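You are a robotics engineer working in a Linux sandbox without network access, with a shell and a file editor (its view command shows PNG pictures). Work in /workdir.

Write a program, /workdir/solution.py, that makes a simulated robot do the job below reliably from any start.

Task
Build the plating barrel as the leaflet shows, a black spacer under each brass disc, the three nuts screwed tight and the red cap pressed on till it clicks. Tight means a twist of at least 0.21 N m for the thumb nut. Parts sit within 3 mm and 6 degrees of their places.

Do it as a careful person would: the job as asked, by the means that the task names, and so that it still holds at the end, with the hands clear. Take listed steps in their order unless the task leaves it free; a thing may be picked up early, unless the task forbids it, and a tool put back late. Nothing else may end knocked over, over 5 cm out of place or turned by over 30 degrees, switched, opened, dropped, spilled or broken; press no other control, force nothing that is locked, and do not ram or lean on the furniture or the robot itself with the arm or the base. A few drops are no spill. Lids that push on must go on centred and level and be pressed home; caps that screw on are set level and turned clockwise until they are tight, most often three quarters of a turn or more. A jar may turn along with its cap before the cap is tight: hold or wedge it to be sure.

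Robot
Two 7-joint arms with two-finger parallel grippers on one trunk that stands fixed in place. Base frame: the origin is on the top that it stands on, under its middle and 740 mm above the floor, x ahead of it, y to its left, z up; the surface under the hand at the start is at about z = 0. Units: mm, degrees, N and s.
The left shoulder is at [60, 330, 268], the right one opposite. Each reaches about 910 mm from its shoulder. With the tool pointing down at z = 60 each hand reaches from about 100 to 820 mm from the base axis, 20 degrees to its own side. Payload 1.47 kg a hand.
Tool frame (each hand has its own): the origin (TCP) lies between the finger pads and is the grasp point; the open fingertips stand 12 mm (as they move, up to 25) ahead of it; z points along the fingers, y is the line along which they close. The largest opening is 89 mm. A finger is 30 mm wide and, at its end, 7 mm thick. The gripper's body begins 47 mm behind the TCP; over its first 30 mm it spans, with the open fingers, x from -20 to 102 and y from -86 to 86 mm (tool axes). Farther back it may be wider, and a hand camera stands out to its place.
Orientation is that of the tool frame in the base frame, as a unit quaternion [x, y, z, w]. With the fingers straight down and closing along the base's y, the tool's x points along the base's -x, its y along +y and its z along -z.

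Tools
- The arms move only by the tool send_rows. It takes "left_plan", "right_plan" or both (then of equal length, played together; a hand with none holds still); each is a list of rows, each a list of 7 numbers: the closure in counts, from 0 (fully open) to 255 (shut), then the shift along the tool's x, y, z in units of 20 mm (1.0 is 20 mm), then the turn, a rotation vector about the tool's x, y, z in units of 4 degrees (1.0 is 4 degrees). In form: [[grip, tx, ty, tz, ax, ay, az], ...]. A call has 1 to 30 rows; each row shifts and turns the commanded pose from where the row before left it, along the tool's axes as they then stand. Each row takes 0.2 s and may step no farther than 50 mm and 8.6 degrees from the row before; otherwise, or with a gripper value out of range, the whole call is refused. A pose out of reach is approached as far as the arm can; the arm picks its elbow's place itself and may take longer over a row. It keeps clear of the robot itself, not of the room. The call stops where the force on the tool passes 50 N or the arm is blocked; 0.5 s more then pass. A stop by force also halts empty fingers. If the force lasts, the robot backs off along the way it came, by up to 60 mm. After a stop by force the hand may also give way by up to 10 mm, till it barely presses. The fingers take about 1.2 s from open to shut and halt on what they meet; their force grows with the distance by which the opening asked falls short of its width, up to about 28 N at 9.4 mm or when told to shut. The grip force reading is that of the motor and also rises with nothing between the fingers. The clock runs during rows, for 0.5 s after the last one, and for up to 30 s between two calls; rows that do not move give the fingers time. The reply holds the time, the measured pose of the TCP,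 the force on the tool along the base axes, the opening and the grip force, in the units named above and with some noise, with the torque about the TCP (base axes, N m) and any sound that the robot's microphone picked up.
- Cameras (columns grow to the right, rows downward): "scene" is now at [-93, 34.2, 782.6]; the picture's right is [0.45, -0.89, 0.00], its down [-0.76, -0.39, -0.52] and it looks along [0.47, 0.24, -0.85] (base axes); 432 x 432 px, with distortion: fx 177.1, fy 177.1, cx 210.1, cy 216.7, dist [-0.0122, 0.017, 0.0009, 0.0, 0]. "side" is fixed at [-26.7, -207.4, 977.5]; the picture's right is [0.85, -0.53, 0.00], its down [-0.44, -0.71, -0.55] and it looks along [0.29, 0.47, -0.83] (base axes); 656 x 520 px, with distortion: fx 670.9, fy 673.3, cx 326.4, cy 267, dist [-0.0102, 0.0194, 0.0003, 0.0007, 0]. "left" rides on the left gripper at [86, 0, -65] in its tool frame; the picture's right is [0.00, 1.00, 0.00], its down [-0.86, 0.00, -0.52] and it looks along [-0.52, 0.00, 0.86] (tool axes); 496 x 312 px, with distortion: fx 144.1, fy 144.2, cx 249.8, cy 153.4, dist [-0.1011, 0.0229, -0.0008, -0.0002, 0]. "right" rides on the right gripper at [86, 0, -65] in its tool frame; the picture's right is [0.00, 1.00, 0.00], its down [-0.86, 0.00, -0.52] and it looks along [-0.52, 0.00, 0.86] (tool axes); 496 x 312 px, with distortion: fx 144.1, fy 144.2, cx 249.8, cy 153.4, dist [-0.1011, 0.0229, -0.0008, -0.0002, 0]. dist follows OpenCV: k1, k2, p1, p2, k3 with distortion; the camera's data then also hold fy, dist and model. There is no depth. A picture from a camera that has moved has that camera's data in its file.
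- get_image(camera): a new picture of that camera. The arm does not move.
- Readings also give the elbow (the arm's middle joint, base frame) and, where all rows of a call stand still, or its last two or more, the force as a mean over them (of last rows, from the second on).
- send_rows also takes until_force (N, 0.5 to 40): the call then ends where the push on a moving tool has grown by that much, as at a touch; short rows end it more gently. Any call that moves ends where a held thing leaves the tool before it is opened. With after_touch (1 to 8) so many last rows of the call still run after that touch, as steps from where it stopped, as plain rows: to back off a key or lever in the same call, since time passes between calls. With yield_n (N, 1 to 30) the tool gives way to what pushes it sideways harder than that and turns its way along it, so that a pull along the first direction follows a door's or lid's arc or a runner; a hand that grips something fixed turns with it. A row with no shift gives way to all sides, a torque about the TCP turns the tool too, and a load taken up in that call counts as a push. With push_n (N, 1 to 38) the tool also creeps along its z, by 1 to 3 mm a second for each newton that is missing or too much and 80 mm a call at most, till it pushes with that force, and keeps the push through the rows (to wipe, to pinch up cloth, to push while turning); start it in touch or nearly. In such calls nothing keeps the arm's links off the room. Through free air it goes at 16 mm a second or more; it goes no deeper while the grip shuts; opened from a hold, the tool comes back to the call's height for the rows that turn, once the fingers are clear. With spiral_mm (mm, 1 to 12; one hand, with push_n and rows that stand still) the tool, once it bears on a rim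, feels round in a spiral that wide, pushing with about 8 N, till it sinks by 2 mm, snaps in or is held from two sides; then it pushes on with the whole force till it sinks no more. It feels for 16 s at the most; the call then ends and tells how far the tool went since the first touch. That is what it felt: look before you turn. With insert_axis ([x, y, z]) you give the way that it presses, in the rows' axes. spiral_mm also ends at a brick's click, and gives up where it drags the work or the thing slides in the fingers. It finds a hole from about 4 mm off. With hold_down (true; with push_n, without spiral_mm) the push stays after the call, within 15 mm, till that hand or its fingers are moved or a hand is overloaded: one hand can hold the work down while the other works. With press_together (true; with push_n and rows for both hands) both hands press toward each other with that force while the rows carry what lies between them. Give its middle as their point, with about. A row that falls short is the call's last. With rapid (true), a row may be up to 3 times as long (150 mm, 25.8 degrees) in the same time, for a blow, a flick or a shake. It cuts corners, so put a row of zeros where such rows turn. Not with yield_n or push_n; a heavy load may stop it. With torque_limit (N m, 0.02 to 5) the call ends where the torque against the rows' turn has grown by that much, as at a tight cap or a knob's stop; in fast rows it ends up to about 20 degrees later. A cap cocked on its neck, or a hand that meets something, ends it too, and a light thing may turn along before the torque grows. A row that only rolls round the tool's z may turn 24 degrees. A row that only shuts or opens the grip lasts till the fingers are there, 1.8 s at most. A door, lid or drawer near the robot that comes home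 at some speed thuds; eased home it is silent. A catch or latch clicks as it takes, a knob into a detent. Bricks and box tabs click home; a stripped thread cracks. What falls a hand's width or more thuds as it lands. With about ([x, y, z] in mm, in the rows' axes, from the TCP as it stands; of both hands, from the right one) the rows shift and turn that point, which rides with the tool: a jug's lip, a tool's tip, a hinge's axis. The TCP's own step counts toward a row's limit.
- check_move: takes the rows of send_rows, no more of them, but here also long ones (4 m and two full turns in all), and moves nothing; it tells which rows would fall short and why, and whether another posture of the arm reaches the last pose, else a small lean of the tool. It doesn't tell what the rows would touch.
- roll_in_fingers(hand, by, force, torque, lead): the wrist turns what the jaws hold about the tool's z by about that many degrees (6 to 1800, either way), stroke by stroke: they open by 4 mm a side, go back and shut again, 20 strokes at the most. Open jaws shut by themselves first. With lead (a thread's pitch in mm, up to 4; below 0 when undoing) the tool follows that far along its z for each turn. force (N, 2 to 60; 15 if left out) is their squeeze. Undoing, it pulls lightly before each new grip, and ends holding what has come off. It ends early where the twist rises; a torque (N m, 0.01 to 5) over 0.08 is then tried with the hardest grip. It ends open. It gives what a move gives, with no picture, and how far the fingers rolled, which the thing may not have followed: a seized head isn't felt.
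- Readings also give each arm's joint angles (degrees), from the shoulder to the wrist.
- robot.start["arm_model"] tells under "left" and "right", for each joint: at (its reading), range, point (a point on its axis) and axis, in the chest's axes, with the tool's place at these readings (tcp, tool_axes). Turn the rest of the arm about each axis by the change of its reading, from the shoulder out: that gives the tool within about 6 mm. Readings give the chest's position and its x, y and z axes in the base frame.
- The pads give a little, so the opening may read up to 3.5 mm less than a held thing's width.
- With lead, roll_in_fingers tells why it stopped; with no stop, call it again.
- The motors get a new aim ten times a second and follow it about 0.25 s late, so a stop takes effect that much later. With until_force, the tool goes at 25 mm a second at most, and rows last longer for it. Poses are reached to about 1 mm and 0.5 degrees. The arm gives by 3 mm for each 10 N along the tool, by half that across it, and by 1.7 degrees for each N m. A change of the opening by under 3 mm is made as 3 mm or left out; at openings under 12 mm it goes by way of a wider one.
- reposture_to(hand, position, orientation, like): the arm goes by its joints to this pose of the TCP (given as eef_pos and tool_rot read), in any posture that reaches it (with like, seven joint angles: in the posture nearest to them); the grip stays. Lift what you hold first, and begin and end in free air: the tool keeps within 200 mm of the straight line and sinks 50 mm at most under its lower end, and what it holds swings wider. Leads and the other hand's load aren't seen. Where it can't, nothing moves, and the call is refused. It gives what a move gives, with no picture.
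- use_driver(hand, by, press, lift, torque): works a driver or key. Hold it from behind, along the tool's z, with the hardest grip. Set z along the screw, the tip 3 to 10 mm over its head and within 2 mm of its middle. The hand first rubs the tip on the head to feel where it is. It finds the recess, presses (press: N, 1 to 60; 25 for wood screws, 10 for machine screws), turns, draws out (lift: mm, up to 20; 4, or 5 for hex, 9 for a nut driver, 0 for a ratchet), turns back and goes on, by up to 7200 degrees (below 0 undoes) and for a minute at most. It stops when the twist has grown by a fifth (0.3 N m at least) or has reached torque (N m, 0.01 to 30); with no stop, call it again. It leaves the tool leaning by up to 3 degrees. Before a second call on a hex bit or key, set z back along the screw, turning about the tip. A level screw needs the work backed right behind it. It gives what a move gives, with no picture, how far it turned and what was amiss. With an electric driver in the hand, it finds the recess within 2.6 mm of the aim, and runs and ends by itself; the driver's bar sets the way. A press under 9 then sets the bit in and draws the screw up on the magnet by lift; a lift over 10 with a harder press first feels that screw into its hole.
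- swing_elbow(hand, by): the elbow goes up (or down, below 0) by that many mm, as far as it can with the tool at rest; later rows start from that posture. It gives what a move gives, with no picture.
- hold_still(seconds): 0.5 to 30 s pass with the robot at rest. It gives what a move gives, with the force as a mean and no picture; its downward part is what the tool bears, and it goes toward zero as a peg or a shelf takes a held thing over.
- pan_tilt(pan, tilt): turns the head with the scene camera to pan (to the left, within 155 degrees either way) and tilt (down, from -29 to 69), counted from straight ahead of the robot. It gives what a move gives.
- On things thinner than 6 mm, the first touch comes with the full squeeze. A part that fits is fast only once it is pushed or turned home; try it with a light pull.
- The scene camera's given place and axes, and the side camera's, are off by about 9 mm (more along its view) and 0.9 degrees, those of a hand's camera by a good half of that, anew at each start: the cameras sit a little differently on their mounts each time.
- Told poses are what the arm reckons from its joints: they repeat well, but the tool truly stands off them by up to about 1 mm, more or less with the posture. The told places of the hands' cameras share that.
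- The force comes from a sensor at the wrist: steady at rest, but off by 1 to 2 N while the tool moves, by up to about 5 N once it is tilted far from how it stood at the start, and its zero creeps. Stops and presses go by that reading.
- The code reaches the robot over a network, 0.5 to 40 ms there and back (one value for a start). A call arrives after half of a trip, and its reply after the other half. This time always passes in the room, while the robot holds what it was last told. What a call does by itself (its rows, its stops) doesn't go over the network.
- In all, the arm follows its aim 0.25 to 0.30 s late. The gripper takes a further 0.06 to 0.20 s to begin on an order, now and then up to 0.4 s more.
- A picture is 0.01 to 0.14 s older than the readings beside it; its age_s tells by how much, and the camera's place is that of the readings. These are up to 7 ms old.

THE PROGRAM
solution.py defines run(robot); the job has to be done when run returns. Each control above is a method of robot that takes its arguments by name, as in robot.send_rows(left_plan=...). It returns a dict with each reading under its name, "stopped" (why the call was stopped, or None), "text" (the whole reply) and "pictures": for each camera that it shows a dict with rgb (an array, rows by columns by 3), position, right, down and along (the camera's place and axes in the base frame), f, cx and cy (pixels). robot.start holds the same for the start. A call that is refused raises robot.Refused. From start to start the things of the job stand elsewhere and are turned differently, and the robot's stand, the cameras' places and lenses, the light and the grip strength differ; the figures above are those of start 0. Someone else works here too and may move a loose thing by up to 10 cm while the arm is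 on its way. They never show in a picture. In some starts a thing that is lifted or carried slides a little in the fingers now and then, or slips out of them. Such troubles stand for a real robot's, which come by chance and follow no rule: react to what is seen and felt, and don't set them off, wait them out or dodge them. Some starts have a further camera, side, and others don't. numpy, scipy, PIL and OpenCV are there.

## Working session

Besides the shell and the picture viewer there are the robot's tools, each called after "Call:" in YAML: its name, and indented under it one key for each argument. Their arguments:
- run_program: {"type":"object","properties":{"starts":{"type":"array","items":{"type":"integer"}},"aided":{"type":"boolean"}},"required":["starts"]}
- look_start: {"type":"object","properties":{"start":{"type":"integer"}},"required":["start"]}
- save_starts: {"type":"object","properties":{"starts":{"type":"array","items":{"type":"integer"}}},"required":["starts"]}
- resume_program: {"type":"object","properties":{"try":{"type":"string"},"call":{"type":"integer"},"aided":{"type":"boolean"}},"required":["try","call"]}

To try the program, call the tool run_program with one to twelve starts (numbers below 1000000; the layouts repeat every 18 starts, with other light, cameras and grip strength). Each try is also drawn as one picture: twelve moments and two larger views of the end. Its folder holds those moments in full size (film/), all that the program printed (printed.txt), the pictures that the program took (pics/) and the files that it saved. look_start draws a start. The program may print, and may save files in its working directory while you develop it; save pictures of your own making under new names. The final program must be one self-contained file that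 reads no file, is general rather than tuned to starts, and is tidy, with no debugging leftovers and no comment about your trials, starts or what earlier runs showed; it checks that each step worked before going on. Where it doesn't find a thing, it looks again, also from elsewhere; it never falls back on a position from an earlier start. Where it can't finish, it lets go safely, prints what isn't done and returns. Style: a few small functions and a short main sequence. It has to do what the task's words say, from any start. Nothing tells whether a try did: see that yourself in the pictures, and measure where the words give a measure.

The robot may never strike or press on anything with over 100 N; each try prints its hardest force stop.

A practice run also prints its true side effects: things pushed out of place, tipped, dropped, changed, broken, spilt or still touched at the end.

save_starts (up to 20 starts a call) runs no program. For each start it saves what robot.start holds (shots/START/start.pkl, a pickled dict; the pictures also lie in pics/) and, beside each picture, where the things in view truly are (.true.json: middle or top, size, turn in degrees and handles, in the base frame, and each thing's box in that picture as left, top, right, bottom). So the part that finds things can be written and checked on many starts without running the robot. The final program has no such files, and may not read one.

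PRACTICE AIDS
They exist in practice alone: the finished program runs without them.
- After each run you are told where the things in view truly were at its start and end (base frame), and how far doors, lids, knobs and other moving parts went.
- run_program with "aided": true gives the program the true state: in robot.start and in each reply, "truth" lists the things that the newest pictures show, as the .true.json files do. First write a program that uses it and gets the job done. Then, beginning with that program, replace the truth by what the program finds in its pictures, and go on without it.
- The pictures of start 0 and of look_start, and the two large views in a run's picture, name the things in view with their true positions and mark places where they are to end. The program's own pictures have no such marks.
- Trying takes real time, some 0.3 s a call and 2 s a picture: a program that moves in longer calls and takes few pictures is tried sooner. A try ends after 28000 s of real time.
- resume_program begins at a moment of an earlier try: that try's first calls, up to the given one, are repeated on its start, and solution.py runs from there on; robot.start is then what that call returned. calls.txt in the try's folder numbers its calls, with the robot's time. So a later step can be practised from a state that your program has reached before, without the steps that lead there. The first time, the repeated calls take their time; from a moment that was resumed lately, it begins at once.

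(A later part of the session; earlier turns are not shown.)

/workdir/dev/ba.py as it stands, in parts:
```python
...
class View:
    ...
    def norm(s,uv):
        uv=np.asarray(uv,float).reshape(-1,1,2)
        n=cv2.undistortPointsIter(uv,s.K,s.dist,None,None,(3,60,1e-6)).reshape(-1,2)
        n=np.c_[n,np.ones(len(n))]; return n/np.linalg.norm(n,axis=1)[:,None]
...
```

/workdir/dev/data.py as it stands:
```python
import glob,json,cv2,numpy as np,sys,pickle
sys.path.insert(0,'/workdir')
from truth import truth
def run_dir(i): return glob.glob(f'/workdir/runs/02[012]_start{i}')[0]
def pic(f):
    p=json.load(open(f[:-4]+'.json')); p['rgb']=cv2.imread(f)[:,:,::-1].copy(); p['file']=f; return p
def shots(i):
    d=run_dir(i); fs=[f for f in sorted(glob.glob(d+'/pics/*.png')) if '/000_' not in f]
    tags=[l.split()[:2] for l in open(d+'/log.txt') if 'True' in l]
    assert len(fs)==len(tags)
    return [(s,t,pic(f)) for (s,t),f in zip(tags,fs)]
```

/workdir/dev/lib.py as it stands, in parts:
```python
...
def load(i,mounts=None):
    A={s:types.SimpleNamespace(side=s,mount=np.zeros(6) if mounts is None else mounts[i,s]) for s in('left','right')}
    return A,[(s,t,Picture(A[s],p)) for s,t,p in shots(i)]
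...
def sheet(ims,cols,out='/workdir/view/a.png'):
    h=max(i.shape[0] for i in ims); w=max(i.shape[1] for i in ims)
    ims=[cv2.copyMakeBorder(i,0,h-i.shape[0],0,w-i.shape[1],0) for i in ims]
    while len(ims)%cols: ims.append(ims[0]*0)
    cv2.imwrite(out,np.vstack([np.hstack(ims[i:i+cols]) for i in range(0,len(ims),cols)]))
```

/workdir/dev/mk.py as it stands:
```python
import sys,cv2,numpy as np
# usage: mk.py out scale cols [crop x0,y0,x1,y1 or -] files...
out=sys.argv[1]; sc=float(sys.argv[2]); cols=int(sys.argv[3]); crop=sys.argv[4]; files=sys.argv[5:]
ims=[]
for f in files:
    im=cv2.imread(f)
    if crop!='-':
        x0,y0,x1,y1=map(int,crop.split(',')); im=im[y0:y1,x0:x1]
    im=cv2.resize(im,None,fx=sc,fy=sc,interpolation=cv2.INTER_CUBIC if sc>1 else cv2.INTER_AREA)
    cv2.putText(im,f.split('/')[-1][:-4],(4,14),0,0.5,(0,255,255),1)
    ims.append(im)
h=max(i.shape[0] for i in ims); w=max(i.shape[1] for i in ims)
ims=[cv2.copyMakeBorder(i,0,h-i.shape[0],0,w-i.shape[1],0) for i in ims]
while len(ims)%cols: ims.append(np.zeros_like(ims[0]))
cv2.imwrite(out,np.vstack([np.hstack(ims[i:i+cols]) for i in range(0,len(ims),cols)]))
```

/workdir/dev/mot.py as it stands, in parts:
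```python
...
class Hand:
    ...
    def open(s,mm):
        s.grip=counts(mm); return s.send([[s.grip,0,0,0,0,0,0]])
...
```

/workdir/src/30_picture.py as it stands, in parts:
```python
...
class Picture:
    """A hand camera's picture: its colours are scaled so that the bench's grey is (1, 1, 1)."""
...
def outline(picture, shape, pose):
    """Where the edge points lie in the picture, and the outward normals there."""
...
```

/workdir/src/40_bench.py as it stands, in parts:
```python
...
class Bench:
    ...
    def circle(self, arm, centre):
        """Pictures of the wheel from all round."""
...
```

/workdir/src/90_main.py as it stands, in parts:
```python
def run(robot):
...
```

```bash
cd /workdir; cut -c1-190 runs/023_start5/log.txt | head -64; echo; tail -n +2 runs/023_start9/log.txt | head -14| cut -c1-190; tail -12 runs/023_start9/moves.txt | cut -c1-150
```

```text
  68.1 #48 survey wheel[259 143   0 103] tray[ 308 -126    0  273] rack[280 328   0  90] plate[330 493   0  96] leaflet[508 208   0  -5] leaflet[ 438 -564    0    0] rod[365 -38   8 273] cap
  96.9 #51 hover rod l [365 -38   8] h=-57 lean=0 cost=0.1
  98.3 #53   locate rod pic21 True moved [ 1.2 -4.8  0. ] score 0.55 support 0.87 err [ 0.7 -1.7  1. ]
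 102.9 #56   held rod 10.0
 104.4 #58   inhand rod true-est(tool) [-1.9  0.8  0.1] tilt 0.0 op 10.0
 107.5 #61 hover rod l [259 143  15] h=-46 lean=0 cost=0.1
 108.2 #63   inhand rod true-est(tool) [-1.7  0.4  0.4] tilt 0.0 op 10.0
 108.2 #63   locate wheel pic23 True moved [ 0.1 -0.1 -0.2] score 0.54 support 0.58 err [ 0.2 -0.4 -0.3]
 110.3 #66   inhand rod true-est(tool) [-1.6 -0.   0.9] tilt 0.0 op 10.0
 110.3 #66   locate wheel pic24 True moved [-0.2 -0.   0.4] score 0.38 support 0.44 err [ 0.  -0.4  0.1]
 122.3 #76 hover spacer l [ 246 -158   18] h=-75 lean=0 cost=0.1
 124.3 #78   locate spacer pic25 True moved [ 0.7 -1.1  0. ] score 0.61 support 0.93 err [-0.3  0.9 28. ]
 128.8 #81   held spacer 17.6
 130.4 #83   inhand spacer true-est(tool) [0.9 0.9 0.3] tilt 0.0 op 17.6
 133.9 #86 hover spacer l [259 143  78] h=-46 lean=0 cost=0.0
 135.1 #88   inhand spacer true-est(tool) [ 0.6  0.2 -0.6] tilt 0.0 op 17.6
 135.1 #88   locate wheel pic27 True moved [ 0.3  0.1 -0.2] score 0.51 support 0.52 err [ 0.3 -0.3 -0.1]
 135.1 #88   rodtop pic27 [0.4 0.7] score 0.55 support 0.96
 150.7 #100 hover disc l [144  -4   0] h=-75 lean=0 cost=0.0
 153.4 #102   locate disc pic29 True moved [-0.1 -2.4  0. ] score 0.54 support 0.65 err [-0.1  0.6 28. ]
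 158.7 #105   held disc 36.0
 160.3 #107   inhand disc true-est(tool) [ 0.7 -0.2  0.4] tilt 0.0 op 36.0
 163.3 #110 hover disc l [259 143  78] h=-46 lean=0 cost=0.1
 164.5 #112   inhand disc true-est(tool) [ 0.4 -0.2  0.4] tilt 0.0 op 35.2
 164.5 #112   locate wheel pic31 True moved [-0.1  0.   0.1] score 0.49 support 0.53 err [ 0.2 -0.3 -0. ]
 164.5 #112   rodtop pic31 [1. 0.] score 0.52 support 0.93
 180.4 #124 hover spacer l [ 244 -102   18] h=-60 lean=0 cost=0.1
 183.2 #126   locate spacer pic33 True moved [ 0.3 -1.3  0. ] score 0.64 support 0.86 err [ 0.3  0.7 28. ]
 187.8 #129   held spacer 18.0
 189.5 #131   inhand spacer true-est(tool) [ 0.1 -0.1 -0. ] tilt 0.0 op 18.0
 192.9 #134 hover spacer l [259 143  78] h=-46 lean=0 cost=0.0
 194.1 #136   inhand spacer true-est(tool) [-0.1 -0.1  0.6] tilt 0.0 op 18.0
 194.1 #136   locate wheel pic35 True moved [ 0.1 -0.2 -0. ] score 0.49 support 0.52 err [ 0.3 -0.5 -0. ]
 194.1 #136   rodtop pic35 [0.9 0.9] score 0.50 support 0.85
 209.1 #148 hover disc l [404 228   0] h=-15 lean=0 cost=0.0
 211.1 #150   locate disc pic37 True moved [1.5 1.4 0. ] score 0.63 support 0.65 err [-0.5  0.4 23. ]
 215.6 #153   held disc 36.0
 217.2 #155   inhand disc true-est(tool) [ 0.7 -0.2 -0.2] tilt 0.0 op 36.0
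 220.3 #158 hover disc l [259 143  78] h=-46 lean=0 cost=0.0
 221.4 #160   inhand disc true-est(tool) [0.7 0.1 0.4] tilt 0.0 op 35.5
 221.4 #160   locate wheel pic39 True moved [ 0.3  0.1 -0.1] score 0.50 support 0.51 err [ 0.6 -0.4 -0.1]
 221.4 #160   rodtop pic39 [0.5 0.7] score 0.53 support 0.87
 237.4 #172 hover spacer l [436 -52   0] h=0 lean=0 cost=0.8
 239.5 #174   locate spacer pic41 True moved [ 0.7 -0.1  0. ] score 0.85 support 0.91 err [ -0.3  -0.1 -21. ]
 244.8 #177   held spacer 18.0
 246.8 #179   inhand spacer true-est(tool) [ 0.1  0.5 -0.1] tilt 0.0 op 18.0
 250.2 #182 hover spacer l [259 143  78] h=-46 lean=0 cost=0.1
 251.3 #184   inhand spacer true-est(tool) [0.7 0.6 0.2] tilt 0.0 op 18.0
 251.3 #184   locate wheel pic43 True moved [-0.4  0.2  0.1] score 0.48 support 0.55 err [ 0.3 -0.2  0. ]
 251.3 #184   rodtop pic43 [1.  0.7] score 0.56 support 0.89
 267.4 #196 hover disc l [ 308 -156   18] h=-75 lean=0 cost=0.3
 270.1 #198   locate disc pic45 True moved [ 0.9 -1.   0. ] score 0.50 support 0.70 err [-0.1 -0.  28. ]
 275.7 #201   held disc 35.2
 277.2 #203   inhand disc true-est(tool) [-0.4  0.3 -0. ] tilt 0.0 op 35.2
 280.9 #206 hover disc l [259 143  94] h=-46 lean=0 cost=0.0
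 282.1 #208   inhand disc true-est(tool) [-0.8 -0.4  0.1] tilt 0.0 op 35.2
 282.1 #208   locate wheel pic47 True moved [ 0.3  0.1 -0.1] score 0.51 support 0.54 err [ 0.5 -0.1 -0. ]
 282.1 #208   rodtop pic47 [0.5 0.4] score 0.54 support 0.83
 297.6 #220 hover panel l [229 328   8] h=-90 lean=0 cost=3.9
 299.2 #222   locate panel pic49 True moved [  0.6 -16.4  -1.7] score 0.78 support 0.90 err [ -0.4 -18.4  -1.7]
 304.9 #225   held panel 4.8
 306.5 #227   inhand panel true-est(tool) [-18.9  34.4  40.7] tilt 0.0 op 4.8
 311.1 #230 hover panel l [223 181  16] h=44 lean=0 cost=1.4
 312.1 #232   inhand panel true-est(tool) [-18.   -0.1   3.1] tilt 2.0 op 4.8

  42.9 #33   refused reposture_to it found no way there; nothing moved
  65.8 #49 survey wheel[241 251   0  34] tray[292 -30   0 270] rack[264 420   0  96] plate[310 610   0  68] leaflet[ 436 -468    0    0] leaflet[486 266   0  -3] rod[354  53   9 270] cap[354
  95.7 #52 hover rod l [354  53   9] h=-45 lean=0 cost=0.0
  97.0 #54   locate rod pic21 True moved [ 0.1 -3.6  0. ] score 0.62 support 0.72 err [ 2.1 -1.6  0. ]
 101.5 #57   held rod 10.0
 103.2 #59   inhand rod true-est(tool) [-2.1  0.7  0.6] tilt 0.0 op 10.0
 106.2 #62 hover rod l [241 251  15] h=-26 lean=0 cost=0.0
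 106.9 #64   inhand rod true-est(tool) [-1.7  0.   0.6] tilt 0.0 op 10.0
 106.9 #64   locate wheel pic23 True moved [ 0.2  0.1 -0.1] score 0.51 support 0.58 err [ 0.8 -0.1 -0.8]
 108.9 #67   inhand rod true-est(tool) [-2.   0.2  0.6] tilt 0.0 op 10.0
 108.9 #67   locate wheel pic24 True moved [-0.  -0.1  0. ] score 0.51 support 0.55 err [ 0.8 -0.3 -0.7]
 121.1 #77 hover spacer l [138  36   0] h=-75 lean=0 cost=0.0
 123.1 #79   locate spacer pic25 True moved [-0.3 -0.6  0. ] score 0.95 support 0.95 err [ 0.7 -0.6 -5. ]
 128.9 #83 Traceback (most recent call last):
 112.9 #70 send l [242.5 251.1 147.1] F [ 0.3 -0.1 -1.1] T [0.01, -0.03, 0.0] op 10.0 {'until_force': 8}  
 114.0 #71 send l [242.3 251.8 145.8] F [ 0.4 -0.7  2.2] T [-0.06, -0.01, 0.0] op 10.0 {'until_force': 5}  
 115.0 #72 send l [241.4 251.2 143.8] F [ 0.1 -0.1  0.1] T [0.01, 0.01, 0.01] op 18.8   
 116.1 #73 send l [241.5 251.7 163.8] F [ 0.  -0.2 -0.1] T [0.03, 0.0, 0.0] op 18.8   
 118.1 #74 send l [241.6 251.3 290.4] F [ 0.1 -0.3  0.3] T [0.04, 0.01, 0.0] op 18.8   
 119.2 #75 send l [241.7 251.3 290.4] F [ 0.  -0.1 -0.1] T [0.01, -0.01, 0.0] op 31.9   
 121.1 #76 repo l [137.5  35.8 289.6] F [ 0.   0.  -0.1] T [0.0, 0.01, 0.0] op 31.9   
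 123.1 #78 send l [137.6  37.5  82.5] F [-0.1 -0.3  0.1] T [0.05, -0.01, 0.0] op 31.9   
 124.1 #80 send l [137.8  34.8  63.9] F [0.  0.1 0.1] T [-0.01, 0.0, 0.0] op 31.9   
 126.2 #81 send l [137.6  35.4  28.1] F [0.  0.  0.1] T [0.01, 0.0, 0.0] op 31.9 {'until_force': 6}  
 127.5 #82 send l [137.6  35.4  28.1] F [-0.1 -0.2  0.1] T [0.03, -0.02, 0.0] op 0.0   
 128.9 #83 send l [137.6  35.4  28. ] F [ 0.  -0.1  0.1] T [0.02, 0.0, 0.01] op 31.9   
```

```bash
cd /workdir; sed -n 28,75p runs/023_start5/moves.txt | sed 's/T \[[^]]*\]//' | cut -c1-120; cd runs/023_start5/pics; ls | grep -v json | sed -n '24,27p'; python3 /workdir/dev/mk.py /workdir/view/a.png 3 4 170,90,330,240 021_left.png 022_left.png 024_left.png 026_left.png 027_left.png 030_left.png 031_left.png 047_left.png 048_left.png 049_left.png 050_left.png 051_left.png
```

```text
  68.1 #48 send l [297.2 144.5 290.3] F [-0.6  0.1  0.3]  op 88.8   
  93.5 #49 send l [297.4 144.4 290. ] F [-0.4  0.1  0.1]  op 24.8   
  96.9 #50 repo l [365.  -39.5 289.8] F [-0.3  0.1  0.2]  op 24.8   
  98.3 #52 send l [366.  -38.7 193.3] F [-0.2  0.5  0.2]  op 24.8   
  99.3 #54 send l [366.6 -43.4 174.2] F [-0.4  0.   0.6]  op 24.8   
 101.5 #55 send l [367.1 -43.2 137.8] F [-0.4  0.3  0.5]  op 24.8 {'until_force': 6}  
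 102.9 #56 send l [367.  -43.2 137.7] F [-0.7  0.   0.4]  op 10.0   
 104.4 #57 send l [367.2 -44.2 177.8] F [-0.5  0.  -0.6]  op 10.0   
 105.8 #59 send l [366.8 -43.8 290.5] F [-0.5  0.2 -0.8]  op 10.0   
 107.5 #60 repo l [258.9 143.5 289.8] F [-0.5  0.1 -0.8]  op 10.0   
 108.2 #62 send l [258.7 143.7 290.1] F [-0.5  0.2 -0.9]  op 10.0   
 109.2 #64 send l [260.2 142.8 279. ] F [-0.5  0.4 -0.5]  op 10.0   
 110.3 #65 send l [260.2 143.2 189.6] F [ 0.   0.2 -0.7]  op 10.0   
 111.6 #67 send l [258.4 143.6 158.1] F [-0.2  0.2 -0.7]  op 10.0   
 113.6 #68 send l [260.6 143.1 150.6] F [ 0.   0.1 -0.6]  op 10.0 {'until_force': 4}  
 114.3 #69 send l [259.4 142.8 147.9] F [ 1.1  1.  -0.2]  op 10.0 {'until_force': 8}  
 115.5 #70 send l [259.6 143.1 145.6] F [0.1 0.3 2.7]  op 10.0 {'until_force': 5}  
 116.7 #71 send l [259.1 143.5 144. ] F [-0.4  0.2  0.3]  op 19.2   
 117.6 #72 send l [259.  143.4 164.1] F [-0.2  0.   0.2]  op 19.2   
 119.4 #73 send l [258.8 143.2 289.9] F [-0.5  0.3  0.3]  op 19.2   
 120.6 #74 send l [258.9 143.2 289.9] F [-0.3  0.3  0.1]  op 31.9   
 122.3 #75 repo l [ 245.9 -159.2  290. ] F [-0.1  0.2  0.7]  op 31.9   
 124.3 #77 send l [ 247.6 -158.2  101.1] F [-0.1  0.   0.3]  op 31.9   
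 125.3 #79 send l [ 246.3 -158.6   80.5] F [-0.3  0.   0.5]  op 31.9   
 127.5 #80 send l [ 246.5 -159.3   45.6] F [-0.2  0.3  0.4]  op 31.9 {'until_force': 6}  
 128.8 #81 send l [ 246.8 -159.2   45.7] F [0.  0.3 0.1]  op 17.6   
 130.4 #82 send l [ 246.6 -159.1   86. ] F [-0.3  0.1  0.4]  op 17.6   
 132.0 #84 send l [ 246.8 -158.8  289.2] F [-0.3  0.4  0.1]  op 17.6   
 133.9 #85 repo l [258.7 144.1 289.2] F [-0.4  0.   0.5]  op 17.6   
 135.1 #87 send l [258.8 143.4 221.1] F [-0.3  0.1  0.1]  op 17.6   
 136.4 #89 send l [259.4 144.2 178.5] F [-0.4  0.3  0.6]  op 17.6   
 138.4 #90 send l [259.6 143.2 169.2] F [-0.2  0.2  0.2]  op 17.6 {'until_force': 4}  
 141.5 #91 send l [259.3 143.2 109.4] F [-0.5  0.3  0.2]  op 17.6 {'until_force': 8}  
 142.7 #92 send l [259.2 143.2 105.6] F [-0.2  0.   0.5]  op 17.6 {'until_force': 5}  
 143.6 #93 send l [259.3 143.2 105.6] F [-0.4  0.2  0.4]  op 26.8   
 144.6 #94 send l [259.5 143.1 126.4] F [-0.1  0.   0.2]  op 26.8   
 145.6 #95 send l [258.7 143.2 200.1] F [-0.4  0.   0.2]  op 26.8   
 147.4 #97 send l [258.7 142.6 288.8] F [-0.3  0.1 -0.2]  op 26.8   
 148.5 #98 send l [258.8 142.5 288.9] F [-0.2 -0.1  0.3]  op 49.9   
 150.7 #99 repo l [144.7  -3.6 289.8] F [-0.2 -0.1  0.2]  op 49.9   
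 153.4 #101 send l [143.6  -3.6  81.2] F [-0.2  0.2  0.4]  op 49.9   
 154.5 #103 send l [143.3  -6.7  62.3] F [-0.5 -0.1  0.4]  op 49.9   
 156.6 #104 send l [144.6  -6.2  26.3] F [-0.2  0.2  0.3]  op 49.9 {'until_force': 6}  
 158.7 #105 send l [144.5  -6.1  26.3] F [-0.2  0.3  0.8]  op 36.0   
 160.3 #106 send l [144.6  -6.2  66.7] F [-0.1 -0.2 -0.4]  op 36.0   
 161.9 #108 send l [144.   -6.3 289.5] F [-0.3  0.4 -0.5]  op 35.2   
 163.3 #109 repo l [259.8 144.2 290.3] F [-0.1 -0.2 -0.1]  op 35.2   
 164.5 #111 send l [259.5 143.2 219.7] F [-0.3  0.3 -0.4]  op 35.2   
057_left.png
064_left.png
070_left.png
076_left.png[ WARN:0@0.015] global loadsave.cpp:275 findDecoder imread_('021_left.png'): can't open/read file: check file path/integrity
Traceback (most recent call last):
  File "/workdir/dev/mk.py", line 8, in <module>
    x0,y0,x1,y1=map(int,crop.split(',')); im=im[y0:y1,x0:x1]
                                             ~~^^^^^^^^^^^^^
TypeError: 'NoneType' object is not subscriptable
```

View /workdir/view/a.png

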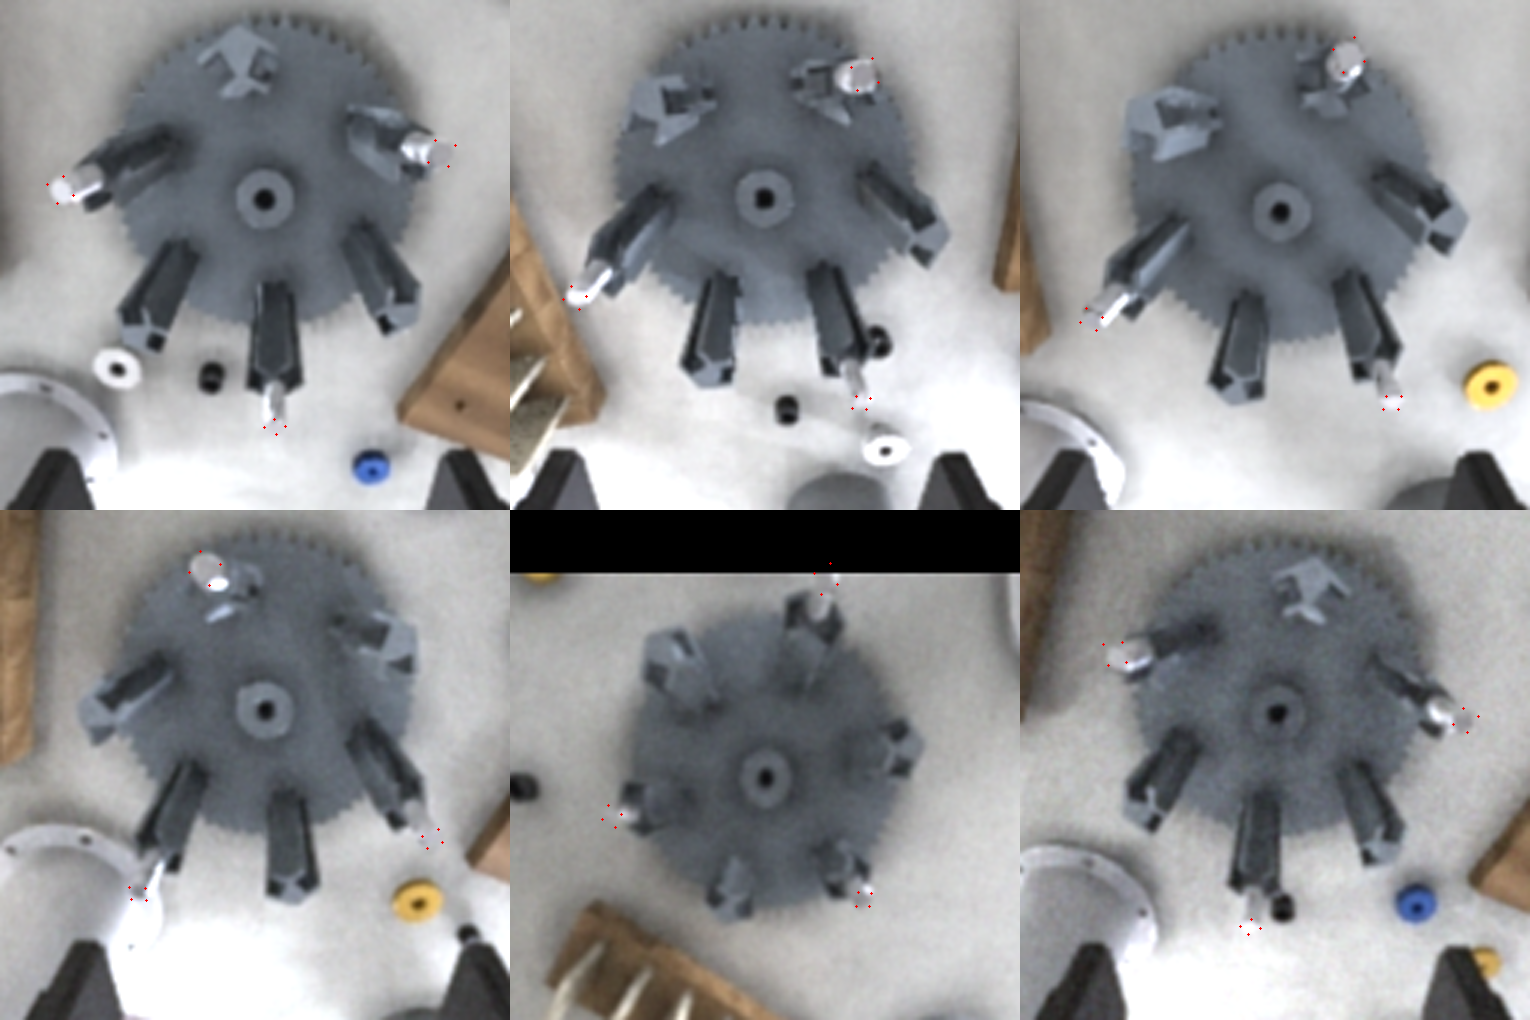

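```bash
cd /workdir/dev; cat >> lib.py <<'E'
def recs(run):
    """records of a dev run, each with .pic"""
    d=f'/workdir/runs/{run}'; R=pickle.load(open(d+'/pics.pkl','rb'))
    fs=[f for f in sorted(glob.glob(d+'/pics/*.png')) if '/000_' not in f][-len(R):]
    out=[]
    for k,(r,f) in enumerate(zip(R,fs),1):
        o=types.SimpleNamespace(**r); o.k=k; o.file=f; o.run=run; out.append(o)
    return out
def P_(r): 
    p=Picture(r,pic(r.file)); return p
def tru(r,name,pose):
    T=r.truth; T=T['things'] if isinstance(T,dict) else T
    c=[t for t in T if name in t['name']]
    if not c: return None
    t=min(c,key=lambda t:np.linalg.norm(np.array(t['centre'][:2])-pose[:2])+abs(t['foot_top_z'][0]-pose[2]))
    return np.array([*t['centre'][:2],t['foot_top_z'][0],t['yaw'],t['tilt']],float)
def crop(r,box=(170,90,330,240),sc=3,over=(),gain=1.3):
    p=P_(r); x0,y0,x1,y1=box
    im=np.clip(p.colours*120*gain,0,255).astype(np.uint8)[y0:y1,x0:x1,::-1]; im=cv2.resize(im,None,fx=sc,fy=sc,interpolation=cv2.INTER_CUBIC)
    for shape,pose in over:
        for q in outline(p,shape,pose)[0]: cv2.circle(im,(int((q[0]-x0+.5)*sc),int((q[1]-y0+.5)*sc)),1,(0,0,255),-1)
    cv2.putText(im,f"{r.run[-3:]} {r.k}",(4,14),0,0.5,(0,255,255),1); return im
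E
python3 -c "
from lib import *
R=recs('023_start5')
sheet([crop(R[k-1],(180,90,320,235)) for k in (21,22,24,26,27,30,31,47,48,49,50,51)],4)"
```

```text
(no output)
```

View /workdir/view/a.png

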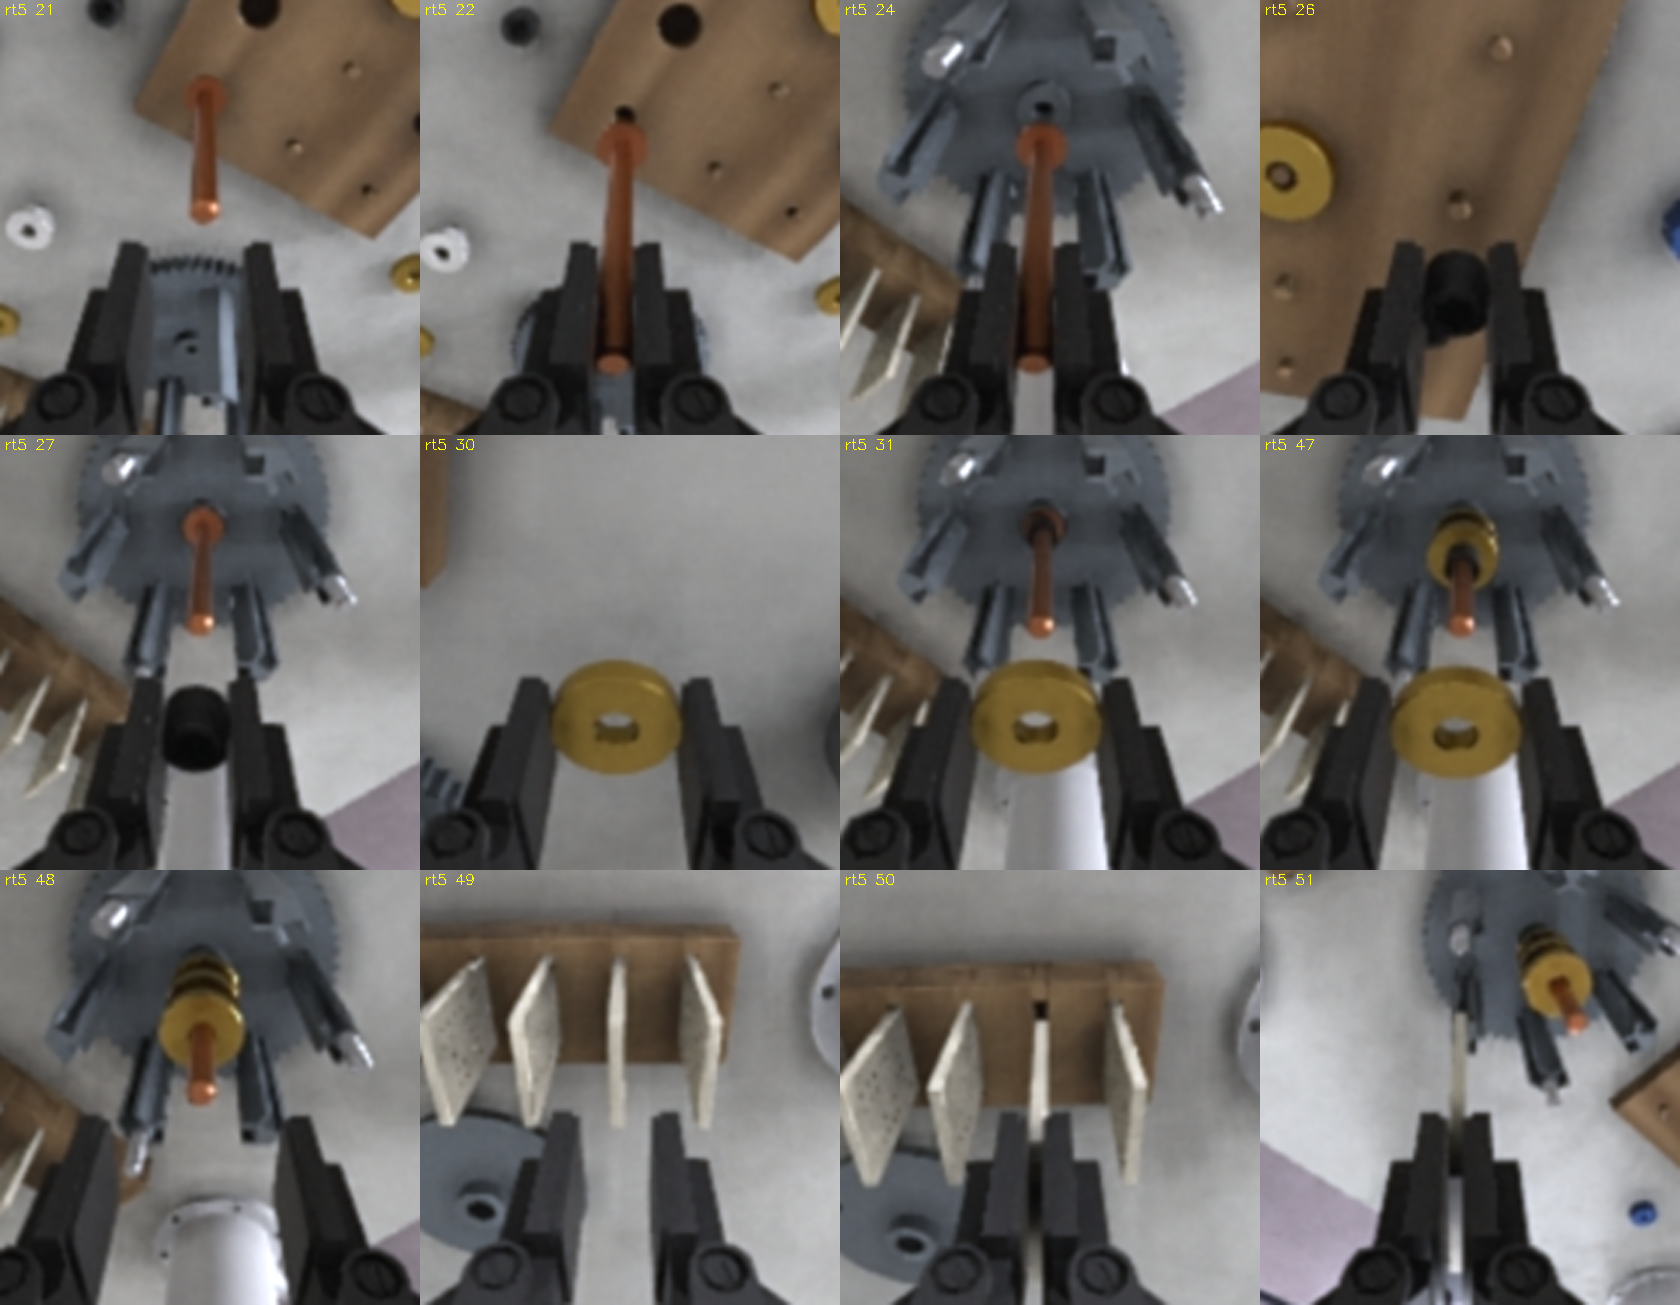

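```bash
cd /workdir; ls runs/023_start9/film; cd dev; python3 -c "
from lib import *
R=recs('023_start9')
import glob
f=sorted(glob.glob('/workdir/runs/023_start9/film/*'))
ims=[cv2.imread(x) for x in f[-2:]]; print([i.shape for i in ims])
sheet([cv2.resize(i,None,fx=600/i.shape[0],fy=600/i.shape[0]) for i in ims]+[crop(R[24],(100,20,400,310),2),crop(R[3],(100,20,400,310),2)],2)"
```

```text
00_0s.png
01_15s.png
02_21s.png
03_37s.png
04_43s.png
05_56s.png
06_62s.png
07_98s.png
08_103s.png
09_115s.png
10_121s.png
11_129s.png
[(400, 640, 3), (400, 640, 3)]
```

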